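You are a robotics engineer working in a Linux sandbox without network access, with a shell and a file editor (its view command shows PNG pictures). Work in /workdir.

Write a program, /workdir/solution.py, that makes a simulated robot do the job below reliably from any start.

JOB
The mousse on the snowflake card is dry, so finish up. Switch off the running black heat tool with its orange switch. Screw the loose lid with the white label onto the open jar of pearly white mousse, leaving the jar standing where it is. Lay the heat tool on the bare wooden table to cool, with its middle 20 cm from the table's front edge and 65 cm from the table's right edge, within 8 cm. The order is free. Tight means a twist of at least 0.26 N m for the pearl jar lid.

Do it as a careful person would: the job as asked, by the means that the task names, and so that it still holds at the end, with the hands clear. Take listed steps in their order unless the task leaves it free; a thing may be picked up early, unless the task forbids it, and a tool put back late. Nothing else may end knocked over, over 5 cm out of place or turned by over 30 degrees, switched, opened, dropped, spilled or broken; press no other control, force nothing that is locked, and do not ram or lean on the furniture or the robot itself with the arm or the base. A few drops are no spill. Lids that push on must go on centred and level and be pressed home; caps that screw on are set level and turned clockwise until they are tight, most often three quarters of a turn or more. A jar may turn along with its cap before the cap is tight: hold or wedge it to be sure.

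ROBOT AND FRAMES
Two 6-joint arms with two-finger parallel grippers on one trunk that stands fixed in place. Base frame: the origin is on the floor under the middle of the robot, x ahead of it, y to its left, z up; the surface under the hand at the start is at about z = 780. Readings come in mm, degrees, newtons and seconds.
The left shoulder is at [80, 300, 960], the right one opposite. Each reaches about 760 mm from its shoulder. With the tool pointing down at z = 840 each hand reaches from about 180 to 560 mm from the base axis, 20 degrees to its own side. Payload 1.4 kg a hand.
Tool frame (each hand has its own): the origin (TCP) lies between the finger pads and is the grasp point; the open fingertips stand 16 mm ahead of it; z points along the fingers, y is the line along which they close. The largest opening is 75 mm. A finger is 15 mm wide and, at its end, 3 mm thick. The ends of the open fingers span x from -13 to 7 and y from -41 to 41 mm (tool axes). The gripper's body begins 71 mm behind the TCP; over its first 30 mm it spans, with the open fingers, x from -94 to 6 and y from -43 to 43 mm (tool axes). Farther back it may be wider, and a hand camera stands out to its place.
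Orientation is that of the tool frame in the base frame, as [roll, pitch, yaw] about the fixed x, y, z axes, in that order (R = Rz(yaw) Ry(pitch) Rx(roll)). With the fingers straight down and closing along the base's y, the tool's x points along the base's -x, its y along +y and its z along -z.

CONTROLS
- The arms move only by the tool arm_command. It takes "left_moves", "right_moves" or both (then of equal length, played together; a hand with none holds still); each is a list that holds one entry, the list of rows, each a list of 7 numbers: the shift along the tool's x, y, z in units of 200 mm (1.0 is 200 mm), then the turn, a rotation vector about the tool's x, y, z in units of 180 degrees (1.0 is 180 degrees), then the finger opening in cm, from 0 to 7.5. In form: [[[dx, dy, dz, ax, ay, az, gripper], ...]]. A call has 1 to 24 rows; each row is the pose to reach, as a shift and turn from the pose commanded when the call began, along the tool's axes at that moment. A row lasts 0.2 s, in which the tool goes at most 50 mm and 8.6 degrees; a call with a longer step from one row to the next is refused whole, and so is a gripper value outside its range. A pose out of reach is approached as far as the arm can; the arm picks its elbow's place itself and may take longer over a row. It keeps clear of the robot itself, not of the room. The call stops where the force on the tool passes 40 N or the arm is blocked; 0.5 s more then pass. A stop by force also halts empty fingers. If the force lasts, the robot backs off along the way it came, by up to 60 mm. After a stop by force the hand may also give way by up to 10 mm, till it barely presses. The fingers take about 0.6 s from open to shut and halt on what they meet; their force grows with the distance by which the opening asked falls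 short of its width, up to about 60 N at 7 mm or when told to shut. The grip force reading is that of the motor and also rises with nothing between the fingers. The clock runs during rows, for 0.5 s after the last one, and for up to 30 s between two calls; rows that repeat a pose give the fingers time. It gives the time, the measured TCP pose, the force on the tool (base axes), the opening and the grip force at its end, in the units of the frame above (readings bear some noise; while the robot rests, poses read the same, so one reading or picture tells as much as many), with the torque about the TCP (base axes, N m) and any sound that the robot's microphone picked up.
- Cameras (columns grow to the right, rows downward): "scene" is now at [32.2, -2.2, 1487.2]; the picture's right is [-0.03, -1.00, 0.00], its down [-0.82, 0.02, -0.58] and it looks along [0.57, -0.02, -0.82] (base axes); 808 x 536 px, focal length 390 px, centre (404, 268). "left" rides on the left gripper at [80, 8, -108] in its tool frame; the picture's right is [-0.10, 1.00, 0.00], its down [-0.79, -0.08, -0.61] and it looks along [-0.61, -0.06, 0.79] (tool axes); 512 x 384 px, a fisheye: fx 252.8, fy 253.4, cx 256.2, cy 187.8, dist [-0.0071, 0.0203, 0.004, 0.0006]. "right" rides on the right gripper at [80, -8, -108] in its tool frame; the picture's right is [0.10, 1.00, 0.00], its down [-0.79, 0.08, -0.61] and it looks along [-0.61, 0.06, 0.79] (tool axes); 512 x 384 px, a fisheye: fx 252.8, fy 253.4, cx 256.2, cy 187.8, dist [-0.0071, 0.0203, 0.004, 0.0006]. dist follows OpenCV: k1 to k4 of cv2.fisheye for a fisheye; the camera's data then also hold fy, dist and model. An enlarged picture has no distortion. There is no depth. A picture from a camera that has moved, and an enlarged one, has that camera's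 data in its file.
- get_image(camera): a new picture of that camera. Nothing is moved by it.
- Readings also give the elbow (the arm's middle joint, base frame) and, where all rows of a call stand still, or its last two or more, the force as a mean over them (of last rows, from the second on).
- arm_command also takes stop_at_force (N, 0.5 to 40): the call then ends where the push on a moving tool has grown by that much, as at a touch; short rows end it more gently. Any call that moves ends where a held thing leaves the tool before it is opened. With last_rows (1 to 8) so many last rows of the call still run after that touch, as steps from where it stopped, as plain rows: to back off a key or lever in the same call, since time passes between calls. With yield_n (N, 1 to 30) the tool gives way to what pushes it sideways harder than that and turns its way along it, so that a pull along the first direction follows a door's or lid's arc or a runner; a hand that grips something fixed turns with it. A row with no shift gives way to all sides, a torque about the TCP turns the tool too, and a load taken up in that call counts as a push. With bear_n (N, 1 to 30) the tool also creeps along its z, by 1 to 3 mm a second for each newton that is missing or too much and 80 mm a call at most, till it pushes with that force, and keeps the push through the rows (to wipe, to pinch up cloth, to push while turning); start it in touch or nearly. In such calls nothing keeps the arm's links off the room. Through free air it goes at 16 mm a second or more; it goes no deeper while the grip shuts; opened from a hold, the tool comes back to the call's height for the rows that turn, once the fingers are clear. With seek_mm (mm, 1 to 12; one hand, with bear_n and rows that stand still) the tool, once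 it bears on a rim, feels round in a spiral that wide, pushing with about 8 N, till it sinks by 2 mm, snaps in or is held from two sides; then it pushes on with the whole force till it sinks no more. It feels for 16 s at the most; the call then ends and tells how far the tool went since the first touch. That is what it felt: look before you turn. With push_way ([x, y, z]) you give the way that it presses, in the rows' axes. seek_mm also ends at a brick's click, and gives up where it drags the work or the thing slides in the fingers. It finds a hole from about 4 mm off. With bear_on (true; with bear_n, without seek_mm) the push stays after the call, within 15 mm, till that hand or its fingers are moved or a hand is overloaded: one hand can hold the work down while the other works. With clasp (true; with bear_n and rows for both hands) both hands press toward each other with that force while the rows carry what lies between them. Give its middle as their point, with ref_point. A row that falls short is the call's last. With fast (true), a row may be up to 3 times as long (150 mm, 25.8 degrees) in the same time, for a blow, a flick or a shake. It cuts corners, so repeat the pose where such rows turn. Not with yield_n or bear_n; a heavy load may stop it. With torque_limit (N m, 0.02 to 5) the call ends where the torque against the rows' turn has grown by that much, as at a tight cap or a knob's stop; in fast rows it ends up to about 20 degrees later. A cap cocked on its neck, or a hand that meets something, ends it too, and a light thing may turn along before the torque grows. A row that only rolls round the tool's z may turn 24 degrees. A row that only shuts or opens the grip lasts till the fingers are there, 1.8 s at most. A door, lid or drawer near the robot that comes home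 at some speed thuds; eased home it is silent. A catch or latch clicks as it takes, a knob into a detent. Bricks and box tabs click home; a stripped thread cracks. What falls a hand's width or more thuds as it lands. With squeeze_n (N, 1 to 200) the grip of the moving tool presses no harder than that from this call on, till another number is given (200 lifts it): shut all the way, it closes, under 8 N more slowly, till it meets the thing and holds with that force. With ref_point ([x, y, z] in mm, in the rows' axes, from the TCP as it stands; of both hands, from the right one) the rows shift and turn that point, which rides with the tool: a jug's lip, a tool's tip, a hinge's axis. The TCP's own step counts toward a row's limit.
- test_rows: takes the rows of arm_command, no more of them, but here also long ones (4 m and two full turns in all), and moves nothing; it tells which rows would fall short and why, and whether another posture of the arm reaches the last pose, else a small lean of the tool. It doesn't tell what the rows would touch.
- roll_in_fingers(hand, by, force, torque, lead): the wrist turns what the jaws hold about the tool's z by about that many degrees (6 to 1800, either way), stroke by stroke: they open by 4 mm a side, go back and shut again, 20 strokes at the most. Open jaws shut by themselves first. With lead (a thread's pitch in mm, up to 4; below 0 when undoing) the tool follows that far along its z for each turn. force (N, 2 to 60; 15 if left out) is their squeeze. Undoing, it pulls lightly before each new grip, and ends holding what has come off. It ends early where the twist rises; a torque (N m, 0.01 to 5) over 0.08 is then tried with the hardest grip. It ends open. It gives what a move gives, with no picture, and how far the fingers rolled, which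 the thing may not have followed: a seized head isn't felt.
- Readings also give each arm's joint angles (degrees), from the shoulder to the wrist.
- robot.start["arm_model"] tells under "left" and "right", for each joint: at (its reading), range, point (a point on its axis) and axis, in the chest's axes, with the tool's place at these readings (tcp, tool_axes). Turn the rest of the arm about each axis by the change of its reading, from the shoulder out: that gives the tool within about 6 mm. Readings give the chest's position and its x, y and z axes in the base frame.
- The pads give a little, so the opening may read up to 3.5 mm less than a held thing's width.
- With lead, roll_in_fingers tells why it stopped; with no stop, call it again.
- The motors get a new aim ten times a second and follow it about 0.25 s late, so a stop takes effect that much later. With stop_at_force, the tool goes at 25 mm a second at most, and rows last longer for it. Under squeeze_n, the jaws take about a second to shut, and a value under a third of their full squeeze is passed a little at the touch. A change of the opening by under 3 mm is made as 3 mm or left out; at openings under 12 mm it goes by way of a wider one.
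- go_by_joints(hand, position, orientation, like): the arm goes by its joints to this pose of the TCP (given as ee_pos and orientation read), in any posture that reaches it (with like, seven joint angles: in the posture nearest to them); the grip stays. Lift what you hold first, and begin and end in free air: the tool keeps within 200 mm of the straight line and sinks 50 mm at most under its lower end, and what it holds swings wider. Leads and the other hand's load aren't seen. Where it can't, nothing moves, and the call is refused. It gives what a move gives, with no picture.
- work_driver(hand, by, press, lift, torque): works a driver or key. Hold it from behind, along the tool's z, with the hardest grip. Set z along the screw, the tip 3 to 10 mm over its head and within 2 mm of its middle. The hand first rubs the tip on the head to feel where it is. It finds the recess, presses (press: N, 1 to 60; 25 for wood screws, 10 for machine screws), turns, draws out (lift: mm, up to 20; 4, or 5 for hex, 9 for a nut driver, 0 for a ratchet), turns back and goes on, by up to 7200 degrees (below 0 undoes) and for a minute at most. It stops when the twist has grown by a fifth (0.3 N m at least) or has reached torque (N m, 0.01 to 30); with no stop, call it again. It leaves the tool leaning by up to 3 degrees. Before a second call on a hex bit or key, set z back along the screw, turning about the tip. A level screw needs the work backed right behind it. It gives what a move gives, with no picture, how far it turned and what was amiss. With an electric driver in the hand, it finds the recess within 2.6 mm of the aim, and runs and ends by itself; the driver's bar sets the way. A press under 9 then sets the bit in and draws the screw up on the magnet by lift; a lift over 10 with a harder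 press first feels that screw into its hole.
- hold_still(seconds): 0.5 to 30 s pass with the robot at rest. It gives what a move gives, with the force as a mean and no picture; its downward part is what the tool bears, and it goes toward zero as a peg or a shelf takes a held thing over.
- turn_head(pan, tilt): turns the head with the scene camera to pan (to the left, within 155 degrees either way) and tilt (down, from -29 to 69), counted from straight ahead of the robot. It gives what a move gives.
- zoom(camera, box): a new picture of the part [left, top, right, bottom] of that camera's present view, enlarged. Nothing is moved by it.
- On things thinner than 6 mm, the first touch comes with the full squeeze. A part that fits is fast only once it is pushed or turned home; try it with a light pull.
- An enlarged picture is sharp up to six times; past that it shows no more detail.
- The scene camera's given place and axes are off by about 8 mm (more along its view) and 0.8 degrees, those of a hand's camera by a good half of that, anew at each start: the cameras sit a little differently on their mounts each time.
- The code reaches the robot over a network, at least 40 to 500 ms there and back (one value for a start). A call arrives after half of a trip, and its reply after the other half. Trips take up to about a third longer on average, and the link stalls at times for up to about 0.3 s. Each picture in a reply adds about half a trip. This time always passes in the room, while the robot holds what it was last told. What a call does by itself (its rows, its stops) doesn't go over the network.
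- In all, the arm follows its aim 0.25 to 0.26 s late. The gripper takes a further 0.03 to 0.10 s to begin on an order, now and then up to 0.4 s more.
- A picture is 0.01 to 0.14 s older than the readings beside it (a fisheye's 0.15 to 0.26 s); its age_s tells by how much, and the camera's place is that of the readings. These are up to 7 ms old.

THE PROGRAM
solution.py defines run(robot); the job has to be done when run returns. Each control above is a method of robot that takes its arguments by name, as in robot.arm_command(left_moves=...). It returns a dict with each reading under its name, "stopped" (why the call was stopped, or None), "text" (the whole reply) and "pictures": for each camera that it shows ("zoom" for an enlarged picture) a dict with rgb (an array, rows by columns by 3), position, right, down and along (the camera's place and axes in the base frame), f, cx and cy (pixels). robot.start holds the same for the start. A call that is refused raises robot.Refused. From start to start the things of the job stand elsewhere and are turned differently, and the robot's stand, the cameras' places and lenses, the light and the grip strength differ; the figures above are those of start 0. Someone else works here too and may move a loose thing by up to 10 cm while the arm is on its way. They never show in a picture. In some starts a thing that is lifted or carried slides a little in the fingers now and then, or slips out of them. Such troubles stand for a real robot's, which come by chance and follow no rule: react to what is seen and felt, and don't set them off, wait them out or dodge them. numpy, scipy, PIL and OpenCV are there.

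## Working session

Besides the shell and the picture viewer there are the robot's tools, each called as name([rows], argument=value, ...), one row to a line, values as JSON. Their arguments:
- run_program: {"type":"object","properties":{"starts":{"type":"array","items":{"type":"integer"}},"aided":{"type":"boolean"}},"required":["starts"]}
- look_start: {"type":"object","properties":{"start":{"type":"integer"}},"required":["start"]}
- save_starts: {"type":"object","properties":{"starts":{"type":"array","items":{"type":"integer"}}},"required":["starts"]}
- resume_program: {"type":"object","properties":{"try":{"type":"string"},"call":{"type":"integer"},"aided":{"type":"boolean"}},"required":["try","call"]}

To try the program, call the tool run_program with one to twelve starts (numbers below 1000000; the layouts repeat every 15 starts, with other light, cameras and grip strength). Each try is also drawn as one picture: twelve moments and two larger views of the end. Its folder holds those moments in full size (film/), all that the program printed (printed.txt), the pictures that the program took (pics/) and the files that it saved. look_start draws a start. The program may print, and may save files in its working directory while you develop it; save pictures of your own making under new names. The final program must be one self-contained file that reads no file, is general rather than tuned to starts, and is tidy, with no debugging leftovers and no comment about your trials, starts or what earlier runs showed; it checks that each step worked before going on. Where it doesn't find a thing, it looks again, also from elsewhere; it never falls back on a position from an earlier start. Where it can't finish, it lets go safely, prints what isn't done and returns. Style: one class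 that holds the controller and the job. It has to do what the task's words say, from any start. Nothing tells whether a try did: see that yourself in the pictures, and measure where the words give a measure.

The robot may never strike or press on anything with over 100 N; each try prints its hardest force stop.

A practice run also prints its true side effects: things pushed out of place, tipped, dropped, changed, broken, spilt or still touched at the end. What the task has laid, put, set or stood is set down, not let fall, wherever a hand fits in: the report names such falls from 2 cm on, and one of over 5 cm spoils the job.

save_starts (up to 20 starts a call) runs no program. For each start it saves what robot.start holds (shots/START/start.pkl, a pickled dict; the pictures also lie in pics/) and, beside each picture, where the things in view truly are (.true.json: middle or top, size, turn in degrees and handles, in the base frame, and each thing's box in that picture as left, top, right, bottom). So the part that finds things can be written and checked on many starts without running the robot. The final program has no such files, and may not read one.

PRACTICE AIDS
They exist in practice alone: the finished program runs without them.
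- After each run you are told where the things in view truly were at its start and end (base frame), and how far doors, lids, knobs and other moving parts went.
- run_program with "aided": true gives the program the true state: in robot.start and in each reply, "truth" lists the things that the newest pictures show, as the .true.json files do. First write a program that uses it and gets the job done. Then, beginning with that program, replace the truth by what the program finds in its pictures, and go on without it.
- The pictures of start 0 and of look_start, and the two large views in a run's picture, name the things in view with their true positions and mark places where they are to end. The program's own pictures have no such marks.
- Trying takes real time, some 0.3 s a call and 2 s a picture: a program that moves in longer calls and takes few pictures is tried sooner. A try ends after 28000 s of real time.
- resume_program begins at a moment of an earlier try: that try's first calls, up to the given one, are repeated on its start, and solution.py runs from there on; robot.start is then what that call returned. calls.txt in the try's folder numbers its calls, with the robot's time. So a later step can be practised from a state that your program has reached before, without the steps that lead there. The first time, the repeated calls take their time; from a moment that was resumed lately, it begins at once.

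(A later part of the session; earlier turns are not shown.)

run_program(starts=[700002,722234,733347])

```text
start 700002: the program ran to its end; ended at 296 s after 292 calls; force stops 0; side effects: none; picture: runs/057_start700002/film.png
truly, at the start (base frame, mm): heat tool switch middle [567.0, -53.0, 841.0], turned to 14.0 degrees (shut 0.0, open 14.0); pearl mousse jar middle [306.0, 93.0, 795.0], turned -135.0 degrees; heat tool middle [591.0, -28.0, 813.0], turned 45.0 degrees; craft table middle [652.0, 50.0, 390.0], turned -90.0 degrees; pearl jar lid middle [390.0, 210.0, 787.0], turned -90.0 degrees; craft spatula middle [350.0, 454.0, 786.0], turned -90.0 degrees; plain teal card middle [545.0, 435.0, 780.0], its own corners [[486.0, 501.0, 780.0], [496.0, 361.0, 780.0], [604.0, 369.0, 780.0], [594.0, 509.0, 780.0]], 100% lying open; heat tool cord middle [605.0, -359.0, 788.0]; heat tool plug middle [630.0, -525.0, 828.0], turned -90.0 degrees; left tape strip middle [593.0, 54.0, 789.0], turned -90.0 degrees; white card middle [680.0, 440.0, 780.0], its own corners [[632.0, 514.0, 780.0], [620.0, 375.0, 780.0], [728.0, 366.0, 780.0], [740.0, 505.0, 780.0]], 100% lying open; right tape strip middle [633.0, -82.0, 789.0], turned -90.0 degrees; wire stand middle [632.0, -52.0, 813.0], turned to 0.0 degrees (shut 0.0, open 65.0); teal snowflake card middle [662.0, 96.0, 787.0], its own corners [[575.0, 112.0, 787.0], [668.0, 7.0, 788.0], [748.0, 79.0, 787.0], [656.0, 184.0, 787.0]], 100% lying open; snowflake stencil middle [627.0, -7.0, 787.0], turned -84.0 degrees; glass craft mat middle [683.0, 41.0, 783.0], turned -90.0 degrees
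truly, at the end (base frame, mm): heat tool switch middle [382.0, -186.0, 834.0], turned to -0.1 degrees (shut 0.0, open 14.0); pearl mousse jar middle [319.0, 87.0, 795.0], turned -146.0 degrees; heat tool middle [392.0, -153.0, 806.0], turned 70.0 degrees; craft table middle [652.0, 50.0, 390.0], turned -90.0 degrees; craft spatula middle [350.0, 454.0, 786.0], turned -90.0 degrees; plain teal card middle [545.0, 435.0, 780.0], its own corners [[486.0, 501.0, 780.0], [496.0, 361.0, 780.0], [604.0, 369.0, 780.0], [594.0, 509.0, 780.0]], 100% lying open; wire stand middle [439.0, -157.0, 804.0], turned to 0.0 degrees (shut 0.0, open 65.0); heat tool cord middle [567.0, -394.0, 788.0]; pearl jar lid middle [319.0, 87.0, 806.0], turned -27.0 degrees; heat tool plug middle [630.0, -525.0, 828.0], turned -90.0 degrees; white card middle [680.0, 440.0, 780.0], its own corners [[632.0, 514.0, 780.0], [620.0, 375.0, 780.0], [728.0, 366.0, 780.0], [740.0, 505.0, 780.0]], 100% lying open
truly, parts that move: heat tool switch turns from 0 (shut) to 14 (open) degrees: 14 at the start, -0.8 to 14 on the way, -0.1 at the end; wire stand turns from 0 (shut) to 65 (open) degrees: 0 at the start, 0 to 0 on the way, 0 at the end
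The job is done.

start 722234: the program ran to its end; ended at 331 s after 340 calls; force stops 0; side effects: none; picture: runs/057_start722234/film.png
truly, at the start (base frame, mm): heat tool switch middle [517.0, -103.0, 841.0], turned to 14.0 degrees (shut 0.0, open 14.0); pearl mousse jar middle [277.0, 72.0, 795.0], turned 4.0 degrees; heat tool middle [541.0, -78.0, 813.0], turned 45.0 degrees; craft table middle [602.0, 0.0, 390.0], turned -90.0 degrees; plain teal card middle [495.0, 385.0, 780.0], its own corners [[436.0, 451.0, 780.0], [446.0, 311.0, 780.0], [554.0, 319.0, 780.0], [544.0, 459.0, 780.0]], 100% lying open; pearl jar lid middle [340.0, 160.0, 787.0], turned -90.0 degrees; craft spatula middle [300.0, 404.0, 786.0], turned -90.0 degrees; heat tool cord middle [555.0, -409.0, 788.0]; right tape strip middle [583.0, -132.0, 789.0], turned -90.0 degrees; white card middle [630.0, 390.0, 780.0], its own corners [[582.0, 464.0, 780.0], [570.0, 325.0, 780.0], [678.0, 316.0, 780.0], [690.0, 455.0, 780.0]], 100% lying open; wire stand middle [582.0, -102.0, 813.0], turned to 0.0 degrees (shut 0.0, open 65.0); snowflake stencil middle [577.0, -57.0, 787.0], turned -84.0 degrees; heat tool plug middle [580.0, -575.0, 828.0], turned -90.0 degrees; left tape strip middle [543.0, 4.0, 789.0], turned -90.0 degrees; teal snowflake card middle [612.0, 46.0, 787.0], its own corners [[525.0, 62.0, 787.0], [618.0, -43.0, 788.0], [698.0, 29.0, 787.0], [606.0, 134.0, 787.0]], 100% lying open; brown gift tag middle [750.0, 370.0, 781.0], turned -82.0 degrees
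truly, at the end (base frame, mm): heat tool switch middle [360.0, -214.0, 834.0], turned to -0.1 degrees (shut 0.0, open 14.0); pearl mousse jar middle [285.0, 77.0, 795.0], turned -35.0 degrees; heat tool middle [355.0, -180.0, 806.0], turned 96.0 degrees; craft table middle [602.0, 0.0, 390.0], turned -90.0 degrees; craft spatula middle [300.0, 404.0, 786.0], turned -90.0 degrees; plain teal card middle [495.0, 385.0, 780.0], its own corners [[436.0, 451.0, 780.0], [446.0, 311.0, 780.0], [554.0, 319.0, 780.0], [544.0, 459.0, 780.0]], 100% lying open; wire stand middle [399.0, -163.0, 804.0], turned to 0.0 degrees (shut 0.0, open 65.0); heat tool cord middle [559.0, -446.0, 788.0]; pearl jar lid middle [285.0, 77.0, 806.0], turned -47.0 degrees; heat tool plug middle [580.0, -575.0, 828.0], turned -90.0 degrees; white card middle [630.0, 390.0, 780.0], its own corners [[582.0, 464.0, 780.0], [570.0, 325.0, 780.0], [678.0, 316.0, 780.0], [690.0, 455.0, 780.0]], 100% lying open; cotton rag middle [545.0, 696.0, 781.0], its own corners [[427.0, 809.0, 781.0], [428.0, 593.0, 781.0], [647.0, 592.0, 781.0], [647.0, 807.0, 782.0]], 100% lying open; right tape strip middle [583.0, -132.0, 789.0], turned -90.0 degrees
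truly, parts that move: heat tool switch turns from 0 (shut) to 14 (open) degrees: 14 at the start, -2.2 to 14 on the way, -0.1 at the end; wire stand turns from 0 (shut) to 65 (open) degrees: 0 at the start, 0 to 0 on the way, 0 at the end
The job is done.

start 733347: the program ran to its end; ended at 282 s after 299 calls; force stops 0; side effects: none; picture: runs/057_start733347/film.png
truly, at the start (base frame, mm): heat tool switch middle [567.0, -53.0, 841.0], turned to 14.0 degrees (shut 0.0, open 14.0); pearl mousse jar middle [306.0, 93.0, 795.0], turned -135.0 degrees; heat tool middle [591.0, -28.0, 813.0], turned 45.0 degrees; craft table middle [652.0, 50.0, 390.0], turned -90.0 degrees; pearl jar lid middle [390.0, 210.0, 787.0], turned -90.0 degrees; craft spatula middle [350.0, 454.0, 786.0], turned -90.0 degrees; plain teal card middle [545.0, 435.0, 780.0], its own corners [[486.0, 501.0, 780.0], [496.0, 361.0, 780.0], [604.0, 369.0, 780.0], [594.0, 509.0, 780.0]], 100% lying open; heat tool cord middle [605.0, -359.0, 788.0]; heat tool plug middle [630.0, -525.0, 828.0], turned -90.0 degrees; left tape strip middle [593.0, 54.0, 789.0], turned -90.0 degrees; white card middle [680.0, 440.0, 780.0], its own corners [[632.0, 514.0, 780.0], [620.0, 375.0, 780.0], [728.0, 366.0, 780.0], [740.0, 505.0, 780.0]], 100% lying open; right tape strip middle [633.0, -82.0, 789.0], turned -90.0 degrees; wire stand middle [632.0, -52.0, 813.0], turned to 0.0 degrees (shut 0.0, open 65.0); teal snowflake card middle [662.0, 96.0, 787.0], its own corners [[575.0, 112.0, 787.0], [668.0, 7.0, 788.0], [748.0, 79.0, 787.0], [656.0, 184.0, 787.0]], 100% lying open; snowflake stencil middle [627.0, -7.0, 787.0], turned -84.0 degrees; glass craft mat middle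 [683.0, 41.0, 783.0], turned -90.0 degrees
truly, at the end (base frame, mm): heat tool switch middle [379.0, -197.0, 834.0], turned to -0.0 degrees (shut 0.0, open 14.0); pearl mousse jar middle [313.0, 87.0, 795.0], turned -132.0 degrees; heat tool middle [392.0, -164.0, 806.0], turned 67.0 degrees; craft table middle [652.0, 50.0, 390.0], turned -90.0 degrees; craft spatula middle [350.0, 454.0, 786.0], turned -90.0 degrees; plain teal card middle [545.0, 435.0, 780.0], its own corners [[486.0, 501.0, 780.0], [496.0, 361.0, 780.0], [604.0, 369.0, 780.0], [594.0, 509.0, 780.0]], 100% lying open; wire stand middle [438.0, -171.0, 804.0], turned to 0.0 degrees (shut 0.0, open 65.0); heat tool cord middle [561.0, -396.0, 788.0]; pearl jar lid middle [313.0, 87.0, 806.0], turned -11.0 degrees; heat tool plug middle [630.0, -525.0, 828.0], turned -90.0 degrees; white card middle [680.0, 440.0, 780.0], its own corners [[632.0, 514.0, 780.0], [620.0, 375.0, 780.0], [728.0, 366.0, 780.0], [740.0, 505.0, 780.0]], 100% lying open
truly, parts that move: heat tool switch turns from 0 (shut) to 14 (open) degrees: 14 at the start, -3.1 to 14 on the way, -0 at the end; wire stand turns from 0 (shut) to 65 (open) degrees: 0 at the start, 0 to 0 on the way, 0 at the end
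Trouble: the right hand was stopped: stopped in row 6 (right hand): the held thing left the tool; the commanded pose is now the measured one
The job is done.
```

run_program(starts=[833337,844438,855554,866670,877771,888887,900003,911119,922220,933336,944452,955553])

```text
start 833337: the program ran to its end; ended at 327 s after 326 calls; force stops 0; side effects: none; picture: runs/058_start833337/film.png
truly, at the start (base frame, mm): heat tool switch middle [567.0, -53.0, 841.0], turned to 14.0 degrees (shut 0.0, open 14.0); pearl mousse jar middle [306.0, 93.0, 795.0], turned -135.0 degrees; heat tool middle [591.0, -28.0, 813.0], turned 45.0 degrees; craft table middle [652.0, 50.0, 390.0], turned -90.0 degrees; pearl jar lid middle [390.0, 210.0, 787.0], turned -90.0 degrees; craft spatula middle [350.0, 454.0, 786.0], turned -90.0 degrees; plain teal card middle [545.0, 435.0, 780.0], its own corners [[486.0, 501.0, 780.0], [496.0, 361.0, 780.0], [604.0, 369.0, 780.0], [594.0, 509.0, 780.0]], 100% lying open; heat tool cord middle [605.0, -359.0, 788.0]; heat tool plug middle [630.0, -525.0, 828.0], turned -90.0 degrees; left tape strip middle [593.0, 54.0, 789.0], turned -90.0 degrees; white card middle [680.0, 440.0, 780.0], its own corners [[632.0, 514.0, 780.0], [620.0, 375.0, 780.0], [728.0, 366.0, 780.0], [740.0, 505.0, 780.0]], 100% lying open; right tape strip middle [633.0, -82.0, 789.0], turned -90.0 degrees; wire stand middle [632.0, -52.0, 813.0], turned to 0.0 degrees (shut 0.0, open 65.0); teal snowflake card middle [662.0, 96.0, 787.0], its own corners [[575.0, 112.0, 787.0], [668.0, 7.0, 788.0], [748.0, 79.0, 787.0], [656.0, 184.0, 787.0]], 100% lying open; snowflake stencil middle [627.0, -7.0, 787.0], turned -84.0 degrees;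 glass craft mat middle [683.0, 41.0, 783.0], turned -90.0 degrees
truly, at the end (base frame, mm): heat tool switch middle [398.0, -199.0, 834.0], turned to -0.0 degrees (shut 0.0, open 14.0); pearl mousse jar middle [310.0, 88.0, 795.0], turned -145.0 degrees; heat tool middle [406.0, -165.0, 806.0], turned 76.0 degrees; craft table middle [652.0, 50.0, 390.0], turned -90.0 degrees; craft spatula middle [350.0, 454.0, 786.0], turned -90.0 degrees; plain teal card middle [545.0, 435.0, 780.0], its own corners [[486.0, 501.0, 780.0], [496.0, 361.0, 780.0], [604.0, 369.0, 780.0], [594.0, 509.0, 780.0]], 100% lying open; wire stand middle [453.0, -165.0, 805.0], turned to 0.0 degrees (shut 0.0, open 65.0); pearl jar lid middle [310.0, 88.0, 806.0], turned -33.0 degrees; heat tool cord middle [585.0, -402.0, 788.0]; heat tool plug middle [630.0, -525.0, 828.0], turned -90.0 degrees; white card middle [680.0, 440.0, 780.0], its own corners [[632.0, 514.0, 780.0], [620.0, 375.0, 780.0], [728.0, 366.0, 780.0], [740.0, 505.0, 780.0]], 100% lying open
truly, parts that move: heat tool switch turns from 0 (shut) to 14 (open) degrees: 14 at the start, -1.9 to 14 on the way, -0 at the end; wire stand turns from 0 (shut) to 65 (open) degrees: 0 at the start, 0 to 0 on the way, 0 at the end
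The job is done.

start 844438: the program ran to its end; ended at 376 s after 296 calls; force stops 0; side effects: none; picture: runs/058_start844438/film.png
truly, at the start (base frame, mm): heat tool switch middle [567.0, -103.0, 841.0], turned to 14.0 degrees (shut 0.0, open 14.0); pearl mousse jar middle [361.0, -31.0, 795.0], turned 48.0 degrees; heat tool middle [591.0, -78.0, 813.0], turned 45.0 degrees; craft table middle [652.0, 0.0, 390.0], turned -90.0 degrees; pearl jar lid middle [390.0, 160.0, 787.0], turned -90.0 degrees; craft spatula middle [350.0, 404.0, 786.0], turned -90.0 degrees; plain teal card middle [545.0, 385.0, 780.0], its own corners [[486.0, 451.0, 780.0], [496.0, 311.0, 780.0], [604.0, 319.0, 780.0], [594.0, 459.0, 780.0]], 100% lying open; heat tool cord middle [605.0, -409.0, 788.0]; right tape strip middle [633.0, -132.0, 789.0], turned -90.0 degrees; wire stand middle [632.0, -102.0, 813.0], turned to 0.0 degrees (shut 0.0, open 65.0); white card middle [680.0, 390.0, 780.0], its own corners [[632.0, 464.0, 780.0], [620.0, 325.0, 780.0], [728.0, 316.0, 780.0], [740.0, 455.0, 780.0]], 100% lying open; snowflake stencil middle [627.0, -57.0, 787.0], turned -84.0 degrees; heat tool plug middle [630.0, -575.0, 828.0], turned -90.0 degrees; left tape strip middle [593.0, 4.0, 789.0], turned -90.0 degrees; teal snowflake card middle [662.0, 46.0, 787.0], its own corners [[575.0, 62.0, 787.0], [668.0, -43.0, 788.0], [748.0, 29.0, 787.0], [656.0, 134.0, 787.0]], 100% lying open; far tape strip middle [713.0, -35.0, 789.0], turned -90.0 degrees
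truly, at the end (base frame, mm): heat tool switch middle [385.0, -234.0, 834.0], turned to -0.1 degrees (shut 0.0, open 14.0); pearl mousse jar middle [368.0, -37.0, 795.0], turned 50.0 degrees; heat tool middle [396.0, -201.0, 806.0], turned 70.0 degrees; craft table middle [652.0, 0.0, 390.0], turned -90.0 degrees; craft spatula middle [350.0, 404.0, 786.0], turned -90.0 degrees; wire stand middle [443.0, -205.0, 804.0], turned to 0.0 degrees (shut 0.0, open 65.0); plain teal card middle [545.0, 385.0, 780.0], its own corners [[486.0, 451.0, 780.0], [496.0, 311.0, 780.0], [604.0, 319.0, 780.0], [594.0, 459.0, 780.0]], 100% lying open; heat tool cord middle [564.0, -443.0, 788.0]; pearl jar lid middle [368.0, -37.0, 806.0], turned -27.0 degrees; heat tool plug middle [630.0, -575.0, 828.0], turned -90.0 degrees; white card middle [680.0, 390.0, 780.0], its own corners [[632.0, 464.0, 780.0], [620.0, 325.0, 780.0], [728.0, 316.0, 780.0], [740.0, 455.0, 780.0]], 100% lying open
truly, parts that move: heat tool switch turns from 0 (shut) to 14 (open) degrees: 14 at the start, -2.8 to 14 on the way, -0.1 at the end; wire stand turns from 0 (shut) to 65 (open) degrees: 0 at the start, 0 to 0 on the way, 0 at the end
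The job is done.

start 855554: the program ran to its end; ended at 284 s after 298 calls; force stops 0; side effects: none; picture: runs/058_start855554/film.png
truly, at the start (base frame, mm): heat tool switch middle [517.0, -103.0, 841.0], turned to 14.0 degrees (shut 0.0, open 14.0); pearl mousse jar middle [277.0, 72.0, 795.0], turned 4.0 degrees; heat tool middle [541.0, -78.0, 813.0], turned 45.0 degrees; craft table middle [602.0, 0.0, 390.0], turned -90.0 degrees; plain teal card middle [495.0, 385.0, 780.0], its own corners [[436.0, 451.0, 780.0], [446.0, 311.0, 780.0], [554.0, 319.0, 780.0], [544.0, 459.0, 780.0]], 100% lying open; pearl jar lid middle [340.0, 160.0, 787.0], turned -90.0 degrees; craft spatula middle [300.0, 404.0, 786.0], turned -90.0 degrees; heat tool cord middle [555.0, -409.0, 788.0]; right tape strip middle [583.0, -132.0, 789.0], turned -90.0 degrees; white card middle [630.0, 390.0, 780.0], its own corners [[582.0, 464.0, 780.0], [570.0, 325.0, 780.0], [678.0, 316.0, 780.0], [690.0, 455.0, 780.0]], 100% lying open; wire stand middle [582.0, -102.0, 813.0], turned to 0.0 degrees (shut 0.0, open 65.0); snowflake stencil middle [577.0, -57.0, 787.0], turned -84.0 degrees; heat tool plug middle [580.0, -575.0, 828.0], turned -90.0 degrees; left tape strip middle [543.0, 4.0, 789.0], turned -90.0 degrees; teal snowflake card middle [612.0, 46.0, 787.0], its own corners [[525.0, 62.0, 787.0], [618.0, -43.0, 788.0], [698.0, 29.0, 787.0], [606.0, 134.0, 787.0]], 100% lying open; brown gift tag middle [750.0, 370.0, 781.0], turned -82.0 degrees
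truly, at the end (base frame, mm): heat tool switch middle [369.0, -226.0, 834.0], turned to -0.1 degrees (shut 0.0, open 14.0); pearl mousse jar middle [281.0, 68.0, 795.0], turned -1.0 degrees; heat tool middle [365.0, -191.0, 806.0], turned 94.0 degrees; craft table middle [602.0, 0.0, 390.0], turned -90.0 degrees; craft spatula middle [300.0, 404.0, 786.0], turned -90.0 degrees; plain teal card middle [495.0, 385.0, 780.0], its own corners [[436.0, 451.0, 780.0], [446.0, 311.0, 780.0], [554.0, 319.0, 780.0], [544.0, 459.0, 780.0]], 100% lying open; wire stand middle [410.0, -176.0, 804.0], turned to 0.0 degrees (shut 0.0, open 65.0); heat tool cord middle [564.0, -451.0, 787.0]; pearl jar lid middle [281.0, 68.0, 806.0], turned -18.0 degrees; heat tool plug middle [580.0, -575.0, 828.0], turned -90.0 degrees; white card middle [630.0, 390.0, 780.0], its own corners [[582.0, 464.0, 780.0], [570.0, 325.0, 780.0], [678.0, 316.0, 780.0], [690.0, 455.0, 780.0]], 100% lying open; cotton rag middle [545.0, 696.0, 781.0], its own corners [[427.0, 809.0, 781.0], [428.0, 593.0, 781.0], [647.0, 592.0, 781.0], [647.0, 807.0, 782.0]], 100% lying open; right tape strip middle [582.0, -132.0, 789.0], turned -90.0 degrees
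truly, parts that move: heat tool switch turns from 0 (shut) to 14 (open) degrees: 14 at the start, -2.4 to 14 on the way, -0.1 at the end; wire stand turns from 0 (shut) to 65 (open) degrees: 0 at the start, 0 to 0 on the way, 0 at the end
The job is done.

start 866670: the program ran to its end; ended at 338 s after 286 calls; force stops 0; side effects: none; picture: runs/058_start866670/film.png
truly, at the start (base frame, mm): heat tool switch middle [567.0, -103.0, 841.0], turned to 14.0 degrees (shut 0.0, open 14.0); pearl mousse jar middle [322.0, 6.0, 795.0], turned 79.0 degrees; heat tool middle [591.0, -78.0, 813.0], turned 45.0 degrees; craft table middle [652.0, 0.0, 390.0], turned -90.0 degrees; pearl jar lid middle [390.0, 160.0, 787.0], turned -90.0 degrees; craft spatula middle [350.0, 404.0, 786.0], turned -90.0 degrees; plain teal card middle [545.0, 385.0, 780.0], its own corners [[486.0, 451.0, 780.0], [496.0, 311.0, 780.0], [604.0, 319.0, 780.0], [594.0, 459.0, 780.0]], 100% lying open; heat tool cord middle [605.0, -409.0, 788.0]; right tape strip middle [633.0, -132.0, 789.0], turned -90.0 degrees; wire stand middle [632.0, -102.0, 813.0], turned to 0.0 degrees (shut 0.0, open 65.0); white card middle [680.0, 390.0, 780.0], its own corners [[632.0, 464.0, 780.0], [620.0, 325.0, 780.0], [728.0, 316.0, 780.0], [740.0, 455.0, 780.0]], 100% lying open; snowflake stencil middle [627.0, -57.0, 787.0], turned -84.0 degrees; heat tool plug middle [630.0, -575.0, 828.0], turned -90.0 degrees; left tape strip middle [593.0, 4.0, 789.0], turned -90.0 degrees; teal snowflake card middle [662.0, 46.0, 787.0], its own corners [[575.0, 62.0, 787.0], [668.0, -43.0, 788.0], [748.0, 29.0, 787.0], [656.0, 134.0, 787.0]], 100% lying open; far tape strip middle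 [713.0, -35.0, 789.0], turned -90.0 degrees
truly, at the end (base frame, mm): heat tool switch middle [386.0, -255.0, 834.0], turned to -0.1 degrees (shut 0.0, open 14.0); pearl mousse jar middle [324.0, -5.0, 795.0], turned 63.0 degrees; heat tool middle [392.0, -221.0, 806.0], turned 78.0 degrees; craft table middle [652.0, 0.0, 390.0], turned -90.0 degrees; craft spatula middle [350.0, 404.0, 786.0], turned -90.0 degrees; wire stand middle [439.0, -219.0, 805.0], turned to 0.0 degrees (shut 0.0, open 65.0); plain teal card middle [545.0, 385.0, 780.0], its own corners [[486.0, 451.0, 780.0], [496.0, 311.0, 780.0], [604.0, 319.0, 780.0], [594.0, 459.0, 780.0]], 100% lying open; heat tool cord middle [584.0, -452.0, 788.0]; pearl jar lid middle [324.0, -5.0, 806.0], turned -32.0 degrees; heat tool plug middle [630.0, -575.0, 828.0], turned -90.0 degrees; white card middle [680.0, 390.0, 780.0], its own corners [[632.0, 464.0, 780.0], [620.0, 325.0, 780.0], [728.0, 316.0, 780.0], [740.0, 455.0, 780.0]], 100% lying open
truly, parts that move: heat tool switch turns from 0 (shut) to 14 (open) degrees: 14 at the start, -2.5 to 14 on the way, -0.1 at the end; wire stand turns from 0 (shut) to 65 (open) degrees: 0 at the start, 0 to 0 on the way, 0 at the end
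The job is done.

start 877771: the program ran to its end; ended at 257 s after 286 calls; force stops 1, the hardest at 40 N; side effects: none; picture: runs/058_start877771/film.png
truly, at the start (base frame, mm): heat tool switch middle [567.0, -103.0, 841.0], turned to 14.0 degrees (shut 0.0, open 14.0); pearl mousse jar middle [340.0, -40.0, 795.0], turned 12.0 degrees; heat tool middle [591.0, -78.0, 813.0], turned 45.0 degrees; craft table middle [652.0, 0.0, 390.0], turned -90.0 degrees; pearl jar lid middle [390.0, 160.0, 787.0], turned -90.0 degrees; craft spatula middle [350.0, 404.0, 786.0], turned -90.0 degrees; plain teal card middle [545.0, 385.0, 780.0], its own corners [[486.0, 451.0, 780.0], [496.0, 311.0, 780.0], [604.0, 319.0, 780.0], [594.0, 459.0, 780.0]], 100% lying open; heat tool cord middle [605.0, -409.0, 788.0]; right tape strip middle [633.0, -132.0, 789.0], turned -90.0 degrees; white card middle [680.0, 390.0, 780.0], its own corners [[632.0, 464.0, 780.0], [620.0, 325.0, 780.0], [728.0, 316.0, 780.0], [740.0, 455.0, 780.0]], 100% lying open; wire stand middle [632.0, -102.0, 813.0], turned to 0.0 degrees (shut 0.0, open 65.0); snowflake stencil middle [627.0, -57.0, 787.0], turned -84.0 degrees; left tape strip middle [593.0, 4.0, 789.0], turned -90.0 degrees; heat tool plug middle [630.0, -575.0, 828.0], turned -90.0 degrees; teal snowflake card middle [662.0, 46.0, 787.0], its own corners [[575.0, 62.0, 787.0], [668.0, -43.0, 788.0], [748.0, 29.0, 787.0], [656.0, 134.0, 787.0]], 100% lying open; far tape strip middle [713.0, -35.0, 789.0], turned -90.0 degrees
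truly, at the end (base frame, mm): heat tool switch middle [388.0, -218.0, 834.0], turned to -0.1 degrees (shut 0.0, open 14.0); pearl mousse jar middle [341.0, -41.0, 795.0], turned 0.0 degrees; heat tool middle [401.0, -185.0, 806.0], turned 68.0 degrees; craft table middle [652.0, 0.0, 390.0], turned -90.0 degrees; craft spatula middle [350.0, 404.0, 786.0], turned -90.0 degrees; wire stand middle [447.0, -191.0, 804.0], turned to 0.0 degrees (shut 0.0, open 65.0); plain teal card middle [545.0, 385.0, 780.0], its own corners [[486.0, 451.0, 780.0], [496.0, 311.0, 780.0], [604.0, 319.0, 780.0], [594.0, 459.0, 780.0]], 100% lying open; heat tool cord middle [564.0, -437.0, 788.0]; pearl jar lid middle [341.0, -41.0, 806.0], turned -28.0 degrees; heat tool plug middle [630.0, -575.0, 828.0], turned -90.0 degrees; white card middle [680.0, 390.0, 780.0], its own corners [[632.0, 464.0, 780.0], [620.0, 325.0, 780.0], [728.0, 316.0, 780.0], [740.0, 455.0, 780.0]], 100% lying open
truly, parts that move: heat tool switch turns from 0 (shut) to 14 (open) degrees: 14 at the start, -3 to 14 on the way, -0.1 at the end; wire stand turns from 0 (shut) to 65 (open) degrees: 0 at the start, 0 to 0 on the way, 0 at the end
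The job is done.

start 888887: the program ran to its end; ended at 279 s after 284 calls; force stops 0; side effects: none; picture: runs/058_start888887/film.png
truly, at the start (base frame, mm): heat tool switch middle [617.0, -153.0, 841.0], turned to 14.0 degrees (shut 0.0, open 14.0); pearl mousse jar middle [420.0, -60.0, 795.0], turned 141.0 degrees; heat tool middle [641.0, -128.0, 813.0], turned 45.0 degrees; craft table middle [702.0, -50.0, 390.0], turned -90.0 degrees; craft spatula middle [400.0, 354.0, 786.0], turned -90.0 degrees; pearl jar lid middle [440.0, 110.0, 787.0], turned -90.0 degrees; plain teal card middle [595.0, 335.0, 780.0], its own corners [[536.0, 401.0, 780.0], [546.0, 261.0, 780.0], [654.0, 269.0, 780.0], [644.0, 409.0, 780.0]], 100% lying open; heat tool cord middle [655.0, -459.0, 788.0]; right tape strip middle [683.0, -182.0, 789.0], turned -90.0 degrees; wire stand middle [682.0, -152.0, 813.0], turned to 0.0 degrees (shut 0.0, open 65.0); white card middle [730.0, 340.0, 780.0], its own corners [[682.0, 414.0, 780.0], [670.0, 275.0, 780.0], [778.0, 266.0, 780.0], [790.0, 405.0, 780.0]], 100% lying open; snowflake stencil middle [677.0, -107.0, 787.0], turned -84.0 degrees; left tape strip middle [643.0, -46.0, 789.0], turned -90.0 degrees; glass craft mat middle [733.0, -59.0, 783.0], turned -90.0 degrees; heat tool plug middle [680.0, -625.0, 828.0], turned -90.0 degrees; far tape strip middle [763.0, -85.0, 789.0], turned -90.0 degrees
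truly, at the end (base frame, mm): heat tool switch middle [437.0, -276.0, 834.0], turned to -0.1 degrees (shut 0.0, open 14.0); pearl mousse jar middle [429.0, -72.0, 795.0], turned 142.0 degrees; heat tool middle [447.0, -243.0, 806.0], turned 72.0 degrees; craft table middle [702.0, -50.0, 390.0], turned -90.0 degrees; craft spatula middle [400.0, 354.0, 786.0], turned -90.0 degrees; wire stand middle [493.0, -246.0, 804.0], turned to 0.0 degrees (shut 0.0, open 65.0); plain teal card middle [595.0, 335.0, 780.0], its own corners [[536.0, 401.0, 780.0], [546.0, 261.0, 780.0], [654.0, 269.0, 780.0], [644.0, 409.0, 780.0]], 100% lying open; pearl jar lid middle [429.0, -72.0, 806.0], turned -7.0 degrees; heat tool cord middle [615.0, -490.0, 788.0]
truly, parts that move: heat tool switch turns from 0 (shut) to 14 (open) degrees: 14 at the start, -2.5 to 14 on the way, -0.1 at the end; wire stand turns from 0 (shut) to 65 (open) degrees: 0 at the start, 0 to 0 on the way, 0 at the end
The job is done.

start 900003: the program ran to its end; ended at 314 s after 319 calls; force stops 0; side effects: none; picture: runs/058_start900003/film.png
truly, at the start (base frame, mm): heat tool switch middle [617.0, -103.0, 841.0], turned to 14.0 degrees (shut 0.0, open 14.0); pearl mousse jar middle [405.0, 23.0, 795.0], turned 52.0 degrees; heat tool middle [641.0, -78.0, 813.0], turned 45.0 degrees; craft table middle [702.0, 0.0, 390.0], turned -90.0 degrees; craft spatula middle [400.0, 404.0, 786.0], turned -90.0 degrees; pearl jar lid middle [440.0, 160.0, 787.0], turned -90.0 degrees; plain teal card middle [595.0, 385.0, 780.0], its own corners [[536.0, 451.0, 780.0], [546.0, 311.0, 780.0], [654.0, 319.0, 780.0], [644.0, 459.0, 780.0]], 100% lying open; heat tool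 cord middle [655.0, -409.0, 788.0]; right tape strip middle [683.0, -132.0, 789.0], turned -90.0 degrees; wire stand middle [682.0, -102.0, 813.0], turned to 0.0 degrees (shut 0.0, open 65.0); white card middle [730.0, 390.0, 780.0], its own corners [[682.0, 464.0, 780.0], [670.0, 325.0, 780.0], [778.0, 316.0, 780.0], [790.0, 455.0, 780.0]], 100% lying open; snowflake stencil middle [677.0, -57.0, 787.0], turned -84.0 degrees; left tape strip middle [643.0, 4.0, 789.0], turned -90.0 degrees; heat tool plug middle [680.0, -575.0, 828.0], turned -90.0 degrees; teal snowflake card middle [712.0, 46.0, 787.0], its own corners [[625.0, 62.0, 787.0], [718.0, -43.0, 788.0], [798.0, 29.0, 787.0], [706.0, 134.0, 787.0]], 100% lying open
truly, at the end (base frame, mm): heat tool switch middle [438.0, -241.0, 834.0], turned to -0.1 degrees (shut 0.0, open 14.0); pearl mousse jar middle [408.0, 18.0, 795.0], turned 40.0 degrees; heat tool middle [430.0, -207.0, 806.0], turned 101.0 degrees; craft table middle [702.0, 0.0, 390.0], turned -90.0 degrees; craft spatula middle [400.0, 404.0, 786.0], turned -90.0 degrees; wire stand middle [473.0, -187.0, 804.0], turned to 0.0 degrees (shut 0.0, open 65.0); plain teal card middle [595.0, 385.0, 780.0], its own corners [[536.0, 451.0, 780.0], [546.0, 311.0, 780.0], [654.0, 319.0, 780.0], [644.0, 459.0, 780.0]], 100% lying open; heat tool cord middle [661.0, -453.0, 787.0]; pearl jar lid middle [408.0, 18.0, 806.0], turned -26.0 degrees
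truly, parts that move: heat tool switch turns from 0 (shut) to 14 (open) degrees: 14 at the start, -2.5 to 14 on the way, -0.1 at the end; wire stand turns from 0 (shut) to 65 (open) degrees: 0 at the start, 0 to 0 on the way, 0 at the end
Trouble: the right hand was stopped: stopped in row 6 (right hand): the held thing left the tool; the commanded pose is now the measured one
The job is done.

start 911119: the program ran to its end; ended at 329 s after 329 calls; force stops 0; side effects: none; picture: runs/058_start911119/film.png
truly, at the start (base frame, mm): heat tool switch middle [567.0, -103.0, 841.0], turned to 14.0 degrees (shut 0.0, open 14.0); pearl mousse jar middle [365.0, 16.0, 795.0], turned -141.0 degrees; heat tool middle [591.0, -78.0, 813.0], turned 45.0 degrees; craft table middle [652.0, 0.0, 390.0], turned -90.0 degrees; pearl jar lid middle [390.0, 160.0, 787.0], turned -90.0 degrees; craft spatula middle [350.0, 404.0, 786.0], turned -90.0 degrees; plain teal card middle [545.0, 385.0, 780.0], its own corners [[486.0, 451.0, 780.0], [496.0, 311.0, 780.0], [604.0, 319.0, 780.0], [594.0, 459.0, 780.0]], 100% lying open; heat tool cord middle [605.0, -409.0, 788.0]; right tape strip middle [633.0, -132.0, 789.0], turned -90.0 degrees; white card middle [680.0, 390.0, 780.0], its own corners [[632.0, 464.0, 780.0], [620.0, 325.0, 780.0], [728.0, 316.0, 780.0], [740.0, 455.0, 780.0]], 100% lying open; wire stand middle [632.0, -102.0, 813.0], turned to 0.0 degrees (shut 0.0, open 65.0); snowflake stencil middle [627.0, -57.0, 787.0], turned -84.0 degrees; heat tool plug middle [630.0, -575.0, 828.0], turned -90.0 degrees; left tape strip middle [593.0, 4.0, 789.0], turned -90.0 degrees; teal snowflake card middle [662.0, 46.0, 787.0],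 its own corners [[575.0, 62.0, 787.0], [668.0, -43.0, 788.0], [748.0, 29.0, 787.0], [656.0, 134.0, 787.0]], 100% lying open; far tape strip middle [713.0, -35.0, 789.0], turned -90.0 degrees
truly, at the end (base frame, mm): heat tool switch middle [378.0, -259.0, 834.0], turned to -0.1 degrees (shut 0.0, open 14.0); pearl mousse jar middle [369.0, 20.0, 795.0], turned -159.0 degrees; heat tool middle [385.0, -225.0, 806.0], turned 76.0 degrees; craft table middle [652.0, 0.0, 390.0], turned -90.0 degrees; craft spatula middle [350.0, 404.0, 786.0], turned -90.0 degrees; wire stand middle [432.0, -225.0, 804.0], turned to 0.0 degrees (shut 0.0, open 65.0); plain teal card middle [545.0, 385.0, 780.0], its own corners [[486.0, 451.0, 780.0], [496.0, 311.0, 780.0], [604.0, 319.0, 780.0], [594.0, 459.0, 780.0]], 100% lying open; heat tool cord middle [575.0, -453.0, 788.0]; pearl jar lid middle [369.0, 20.0, 806.0], turned -43.0 degrees; heat tool plug middle [630.0, -575.0, 828.0], turned -90.0 degrees; white card middle [680.0, 390.0, 780.0], its own corners [[632.0, 464.0, 780.0], [620.0, 325.0, 780.0], [728.0, 316.0, 780.0], [740.0, 455.0, 780.0]], 100% lying open
truly, parts that move: heat tool switch turns from 0 (shut) to 14 (open) degrees: 14 at the start, -2.7 to 14 on the way, -0.1 at the end; wire stand turns from 0 (shut) to 65 (open) degrees: 0 at the start, 0 to 0 on the way, 0 at the end
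The job is done.

start 922220: the program ran to its end; ended at 279 s after 290 calls; force stops 0; side effects: none; picture: runs/058_start922220/film.png
truly, at the start (base frame, mm): heat tool switch middle [517.0, -103.0, 841.0], turned to 14.0 degrees (shut 0.0, open 14.0); pearl mousse jar middle [348.0, 41.0, 795.0], turned -45.0 degrees; heat tool middle [541.0, -78.0, 813.0], turned 45.0 degrees; craft table middle [602.0, 0.0, 390.0], turned -90.0 degrees; plain teal card middle [495.0, 385.0, 780.0], its own corners [[436.0, 451.0, 780.0], [446.0, 311.0, 780.0], [554.0, 319.0, 780.0], [544.0, 459.0, 780.0]], 100% lying open; pearl jar lid middle [340.0, 160.0, 787.0], turned -90.0 degrees; craft spatula middle [300.0, 404.0, 786.0], turned -90.0 degrees; heat tool cord middle [555.0, -409.0, 788.0]; right tape strip middle [583.0, -132.0, 789.0], turned -90.0 degrees; white card middle [630.0, 390.0, 780.0], its own corners [[582.0, 464.0, 780.0], [570.0, 325.0, 780.0], [678.0, 316.0, 780.0], [690.0, 455.0, 780.0]], 100% lying open; wire stand middle [582.0, -102.0, 813.0], turned to 0.0 degrees (shut 0.0, open 65.0); snowflake stencil middle [577.0, -57.0, 787.0], turned -84.0 degrees; heat tool plug middle [580.0, -575.0, 828.0], turned -90.0 degrees; left tape strip middle [543.0, 4.0, 789.0], turned -90.0 degrees; teal snowflake card middle [612.0, 46.0, 787.0], its own corners [[525.0, 62.0, 787.0], [618.0, -43.0, 788.0], [698.0, 29.0, 787.0], [606.0, 134.0, 787.0]], 100% lying open; brown gift tag middle [750.0, 370.0, 781.0], turned -82.0 degrees
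truly, at the end (base frame, mm): heat tool switch middle [361.0, -214.0, 834.0], turned to -0.1 degrees (shut 0.0, open 14.0); pearl mousse jar middle [351.0, 37.0, 795.0], turned -54.0 degrees; heat tool middle [361.0, -179.0, 806.0], turned 87.0 degrees; craft table middle [602.0, 0.0, 390.0], turned -90.0 degrees; craft spatula middle [300.0, 404.0, 786.0], turned -90.0 degrees; plain teal card middle [495.0, 385.0, 780.0], its own corners [[436.0, 451.0, 780.0], [446.0, 311.0, 780.0], [554.0, 319.0, 780.0], [544.0, 459.0, 780.0]], 100% lying open; wire stand middle [407.0, -169.0, 804.0], turned to 0.0 degrees (shut 0.0, open 65.0); heat tool cord middle [550.0, -444.0, 788.0]; heat tool plug middle [580.0, -575.0, 828.0], turned -90.0 degrees; white card middle [630.0, 390.0, 780.0], its own corners [[582.0, 464.0, 780.0], [570.0, 325.0, 780.0], [678.0, 316.0, 780.0], [690.0, 455.0, 780.0]], 100% lying open; pearl jar lid middle [351.0, 37.0, 806.0], turned -11.0 degrees; cotton rag middle [545.0, 696.0, 781.0], its own corners [[427.0, 809.0, 781.0], [428.0, 593.0, 781.0], [647.0, 592.0, 781.0], [647.0, 807.0, 782.0]], 100% lying open; right tape strip middle [583.0, -132.0, 789.0], turned -90.0 degrees
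truly, parts that move: heat tool switch turns from 0 (shut) to 14 (open) degrees: 14 at the start, -0.6 to 14 on the way, -0.1 at the end; wire stand turns from 0 (shut) to 65 (open) degrees: 0 at the start, 0 to 0 on the way, 0 at the end
The job is done.

start 933336: the program ran to its end; ended at 295 s after 270 calls; force stops 0; side effects: none; picture: runs/058_start933336/film.png
truly, at the start (base frame, mm): heat tool switch middle [567.0, -103.0, 841.0], turned to 14.0 degrees (shut 0.0, open 14.0); pearl mousse jar middle [439.0, 72.0, 795.0], turned 179.0 degrees; heat tool middle [591.0, -78.0, 813.0], turned 45.0 degrees; craft table middle [652.0, 0.0, 390.0], turned -90.0 degrees; pearl jar lid middle [390.0, 160.0, 787.0], turned -90.0 degrees; craft spatula middle [350.0, 404.0, 786.0], turned -90.0 degrees; plain teal card middle [545.0, 385.0, 780.0], its own corners [[486.0, 451.0, 780.0], [496.0, 311.0, 780.0], [604.0, 319.0, 780.0], [594.0, 459.0, 780.0]], 100% lying open; heat tool cord middle [605.0, -409.0, 788.0]; right tape strip middle [633.0, -132.0, 789.0], turned -90.0 degrees; white card middle [680.0, 390.0, 780.0], its own corners [[632.0, 464.0, 780.0], [620.0, 325.0, 780.0], [728.0, 316.0, 780.0], [740.0, 455.0, 780.0]], 100% lying open; wire stand middle [632.0, -102.0, 813.0], turned to 0.0 degrees (shut 0.0, open 65.0); snowflake stencil middle [627.0, -57.0, 787.0], turned -84.0 degrees; heat tool plug middle [630.0, -575.0, 828.0], turned -90.0 degrees; left tape strip middle [593.0, 4.0, 789.0], turned -90.0 degrees; teal snowflake card middle [662.0, 46.0, 787.0], its own corners [[575.0, 62.0, 787.0], [668.0, -43.0, 788.0], [748.0, 29.0, 787.0], [656.0, 134.0, 787.0]], 100% lying open; far tape strip middle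 [713.0, -35.0, 789.0], turned -90.0 degrees
truly, at the end (base frame, mm): heat tool switch middle [404.0, -230.0, 834.0], turned to -0.1 degrees (shut 0.0, open 14.0); pearl mousse jar middle [436.0, 64.0, 795.0], turned 158.0 degrees; heat tool middle [399.0, -195.0, 806.0], turned 96.0 degrees; craft table middle [652.0, 0.0, 390.0], turned -90.0 degrees; craft spatula middle [350.0, 404.0, 786.0], turned -90.0 degrees; wire stand middle [443.0, -179.0, 804.0], turned to 0.0 degrees (shut 0.0, open 65.0); plain teal card middle [545.0, 385.0, 780.0], its own corners [[486.0, 451.0, 780.0], [496.0, 311.0, 780.0], [604.0, 319.0, 780.0], [594.0, 459.0, 780.0]], 100% lying open; heat tool cord middle [615.0, -449.0, 787.0]; pearl jar lid middle [436.0, 64.0, 806.0], turned -19.0 degrees; heat tool plug middle [630.0, -575.0, 828.0], turned -90.0 degrees; white card middle [680.0, 390.0, 780.0], its own corners [[632.0, 464.0, 780.0], [620.0, 325.0, 780.0], [728.0, 316.0, 780.0], [740.0, 455.0, 780.0]], 100% lying open
truly, parts that move: heat tool switch turns from 0 (shut) to 14 (open) degrees: 14 at the start, -2.1 to 14 on the way, -0.1 at the end; wire stand turns from 0 (shut) to 65 (open) degrees: 0 at the start, 0 to 0 on the way, 0 at the end
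The job is done.

start 944452: the program ran to its end; ended at 354 s after 299 calls; force stops 0; side effects: none; picture: runs/058_start944452/film.png
truly, at the start (base frame, mm): heat tool switch middle [617.0, -103.0, 841.0], turned to 14.0 degrees (shut 0.0, open 14.0); pearl mousse jar middle [432.0, 69.0, 795.0], turned 82.0 degrees; heat tool middle [641.0, -78.0, 813.0], turned 45.0 degrees; craft table middle [702.0, 0.0, 390.0], turned -90.0 degrees; craft spatula middle [400.0, 404.0, 786.0], turned -90.0 degrees; pearl jar lid middle [440.0, 160.0, 787.0], turned -90.0 degrees; plain teal card middle [595.0, 385.0, 780.0], its own corners [[536.0, 451.0, 780.0], [546.0, 311.0, 780.0], [654.0, 319.0, 780.0], [644.0, 459.0, 780.0]], 100% lying open; heat tool cord middle [655.0, -409.0, 788.0]; right tape strip middle [683.0, -132.0, 789.0], turned -90.0 degrees; wire stand middle [682.0, -102.0, 813.0], turned to 0.0 degrees (shut 0.0, open 65.0); white card middle [730.0, 390.0, 780.0], its own corners [[682.0, 464.0, 780.0], [670.0, 325.0, 780.0], [778.0, 316.0, 780.0], [790.0, 455.0, 780.0]], 100% lying open; snowflake stencil middle [677.0, -57.0, 787.0], turned -84.0 degrees; left tape strip middle [643.0, 4.0, 789.0], turned -90.0 degrees; heat tool plug middle [680.0, -575.0, 828.0], turned -90.0 degrees; teal snowflake card middle [712.0, 46.0, 787.0], its own corners [[625.0, 62.0, 787.0], [718.0, -43.0, 788.0], [798.0, 29.0, 787.0], [706.0, 134.0, 787.0]], 100% lying open
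truly, at the end (base frame, mm): heat tool switch middle [427.0, -238.0, 834.0], turned to -0.0 degrees (shut 0.0, open 14.0); pearl mousse jar middle [440.0, 74.0, 795.0], turned 55.0 degrees; heat tool middle [437.0, -204.0, 806.0], turned 73.0 degrees; craft table middle [702.0, 0.0, 390.0], turned -90.0 degrees; craft spatula middle [400.0, 404.0, 786.0], turned -90.0 degrees; wire stand middle [484.0, -207.0, 804.0], turned to 0.0 degrees (shut 0.0, open 65.0); plain teal card middle [595.0, 385.0, 780.0], its own corners [[536.0, 451.0, 780.0], [546.0, 311.0, 780.0], [654.0, 319.0, 780.0], [644.0, 459.0, 780.0]], 100% lying open; heat tool cord middle [622.0, -445.0, 788.0]; pearl jar lid middle [440.0, 74.0, 806.0], turned -28.0 degrees; heat tool plug middle [680.0, -575.0, 828.0], turned -90.0 degrees
truly, parts that move: heat tool switch turns from 0 (shut) to 14 (open) degrees: 14 at the start, -2.7 to 14 on the way, -0 at the end; wire stand turns from 0 (shut) to 65 (open) degrees: 0 at the start, 0 to 0 on the way, 0 at the end
Trouble: the right hand was stopped: stopped in row 6 (right hand): the held thing left the tool; the commanded pose is now the measured one
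The job is done.

start 955553: the program ran to its end; ended at 283 s after 285 calls; force stops 0; side effects: none; picture: runs/058_start955553/film.png
truly, at the start (base frame, mm): heat tool switch middle [617.0, -53.0, 841.0], turned to 14.0 degrees (shut 0.0, open 14.0); pearl mousse jar middle [477.0, 96.0, 795.0], turned -6.0 degrees; heat tool middle [641.0, -28.0, 813.0], turned 45.0 degrees; craft table middle [702.0, 50.0, 390.0], turned -90.0 degrees; pearl jar lid middle [440.0, 210.0, 787.0], turned -90.0 degrees; craft spatula middle [400.0, 454.0, 786.0], turned -90.0 degrees; plain teal card middle [595.0, 435.0, 780.0], its own corners [[536.0, 501.0, 780.0], [546.0, 361.0, 780.0], [654.0, 369.0, 780.0], [644.0, 509.0, 780.0]], 100% lying open; heat tool cord middle [655.0, -359.0, 788.0]; left tape strip middle [643.0, 54.0, 789.0], turned -90.0 degrees; heat tool plug middle [680.0, -525.0, 828.0], turned -90.0 degrees; right tape strip middle [683.0, -82.0, 789.0], turned -90.0 degrees; white card middle [730.0, 440.0, 780.0], its own corners [[682.0, 514.0, 780.0], [670.0, 375.0, 780.0], [778.0, 366.0, 780.0], [790.0, 505.0, 780.0]], 100% lying open; wire stand middle [682.0, -52.0, 813.0], turned to 0.0 degrees (shut 0.0, open 65.0); teal snowflake card middle [712.0, 96.0, 787.0], its own corners [[625.0, 112.0, 787.0], [718.0, 7.0, 788.0], [798.0, 79.0, 787.0], [706.0, 184.0, 787.0]], 100% lying open; snowflake stencil middle [677.0, -7.0, 787.0], turned -84.0 degrees; glass craft mat middle [733.0, 41.0, 783.0], turned -90.0 degrees
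truly, at the end (base frame, mm): heat tool switch middle [431.0, -199.0, 834.0], turned to -0.1 degrees (shut 0.0, open 14.0); pearl mousse jar middle [477.0, 94.0, 795.0], turned -3.0 degrees; heat tool middle [440.0, -165.0, 806.0], turned 73.0 degrees; craft table middle [702.0, 50.0, 390.0], turned -90.0 degrees; craft spatula middle [400.0, 454.0, 786.0], turned -90.0 degrees; wire stand middle [487.0, -167.0, 804.0], turned to 0.0 degrees (shut 0.0, open 65.0); plain teal card middle [595.0, 435.0, 780.0], its own corners [[536.0, 501.0, 780.0], [546.0, 361.0, 780.0], [654.0, 369.0, 780.0], [644.0, 509.0, 780.0]], 100% lying open; heat tool cord middle [619.0, -398.0, 788.0]; pearl jar lid middle [477.0, 94.0, 806.0], turned -2.0 degrees; heat tool plug middle [680.0, -525.0, 828.0], turned -90.0 degrees
truly, parts that move: heat tool switch turns from 0 (shut) to 14 (open) degrees: 14 at the start, -1.9 to 14 on the way, -0.1 at the end; wire stand turns from 0 (shut) to 65 (open) degrees: 0 at the start, 0 to 0 on the way, 0 at the end
The job is done.
```

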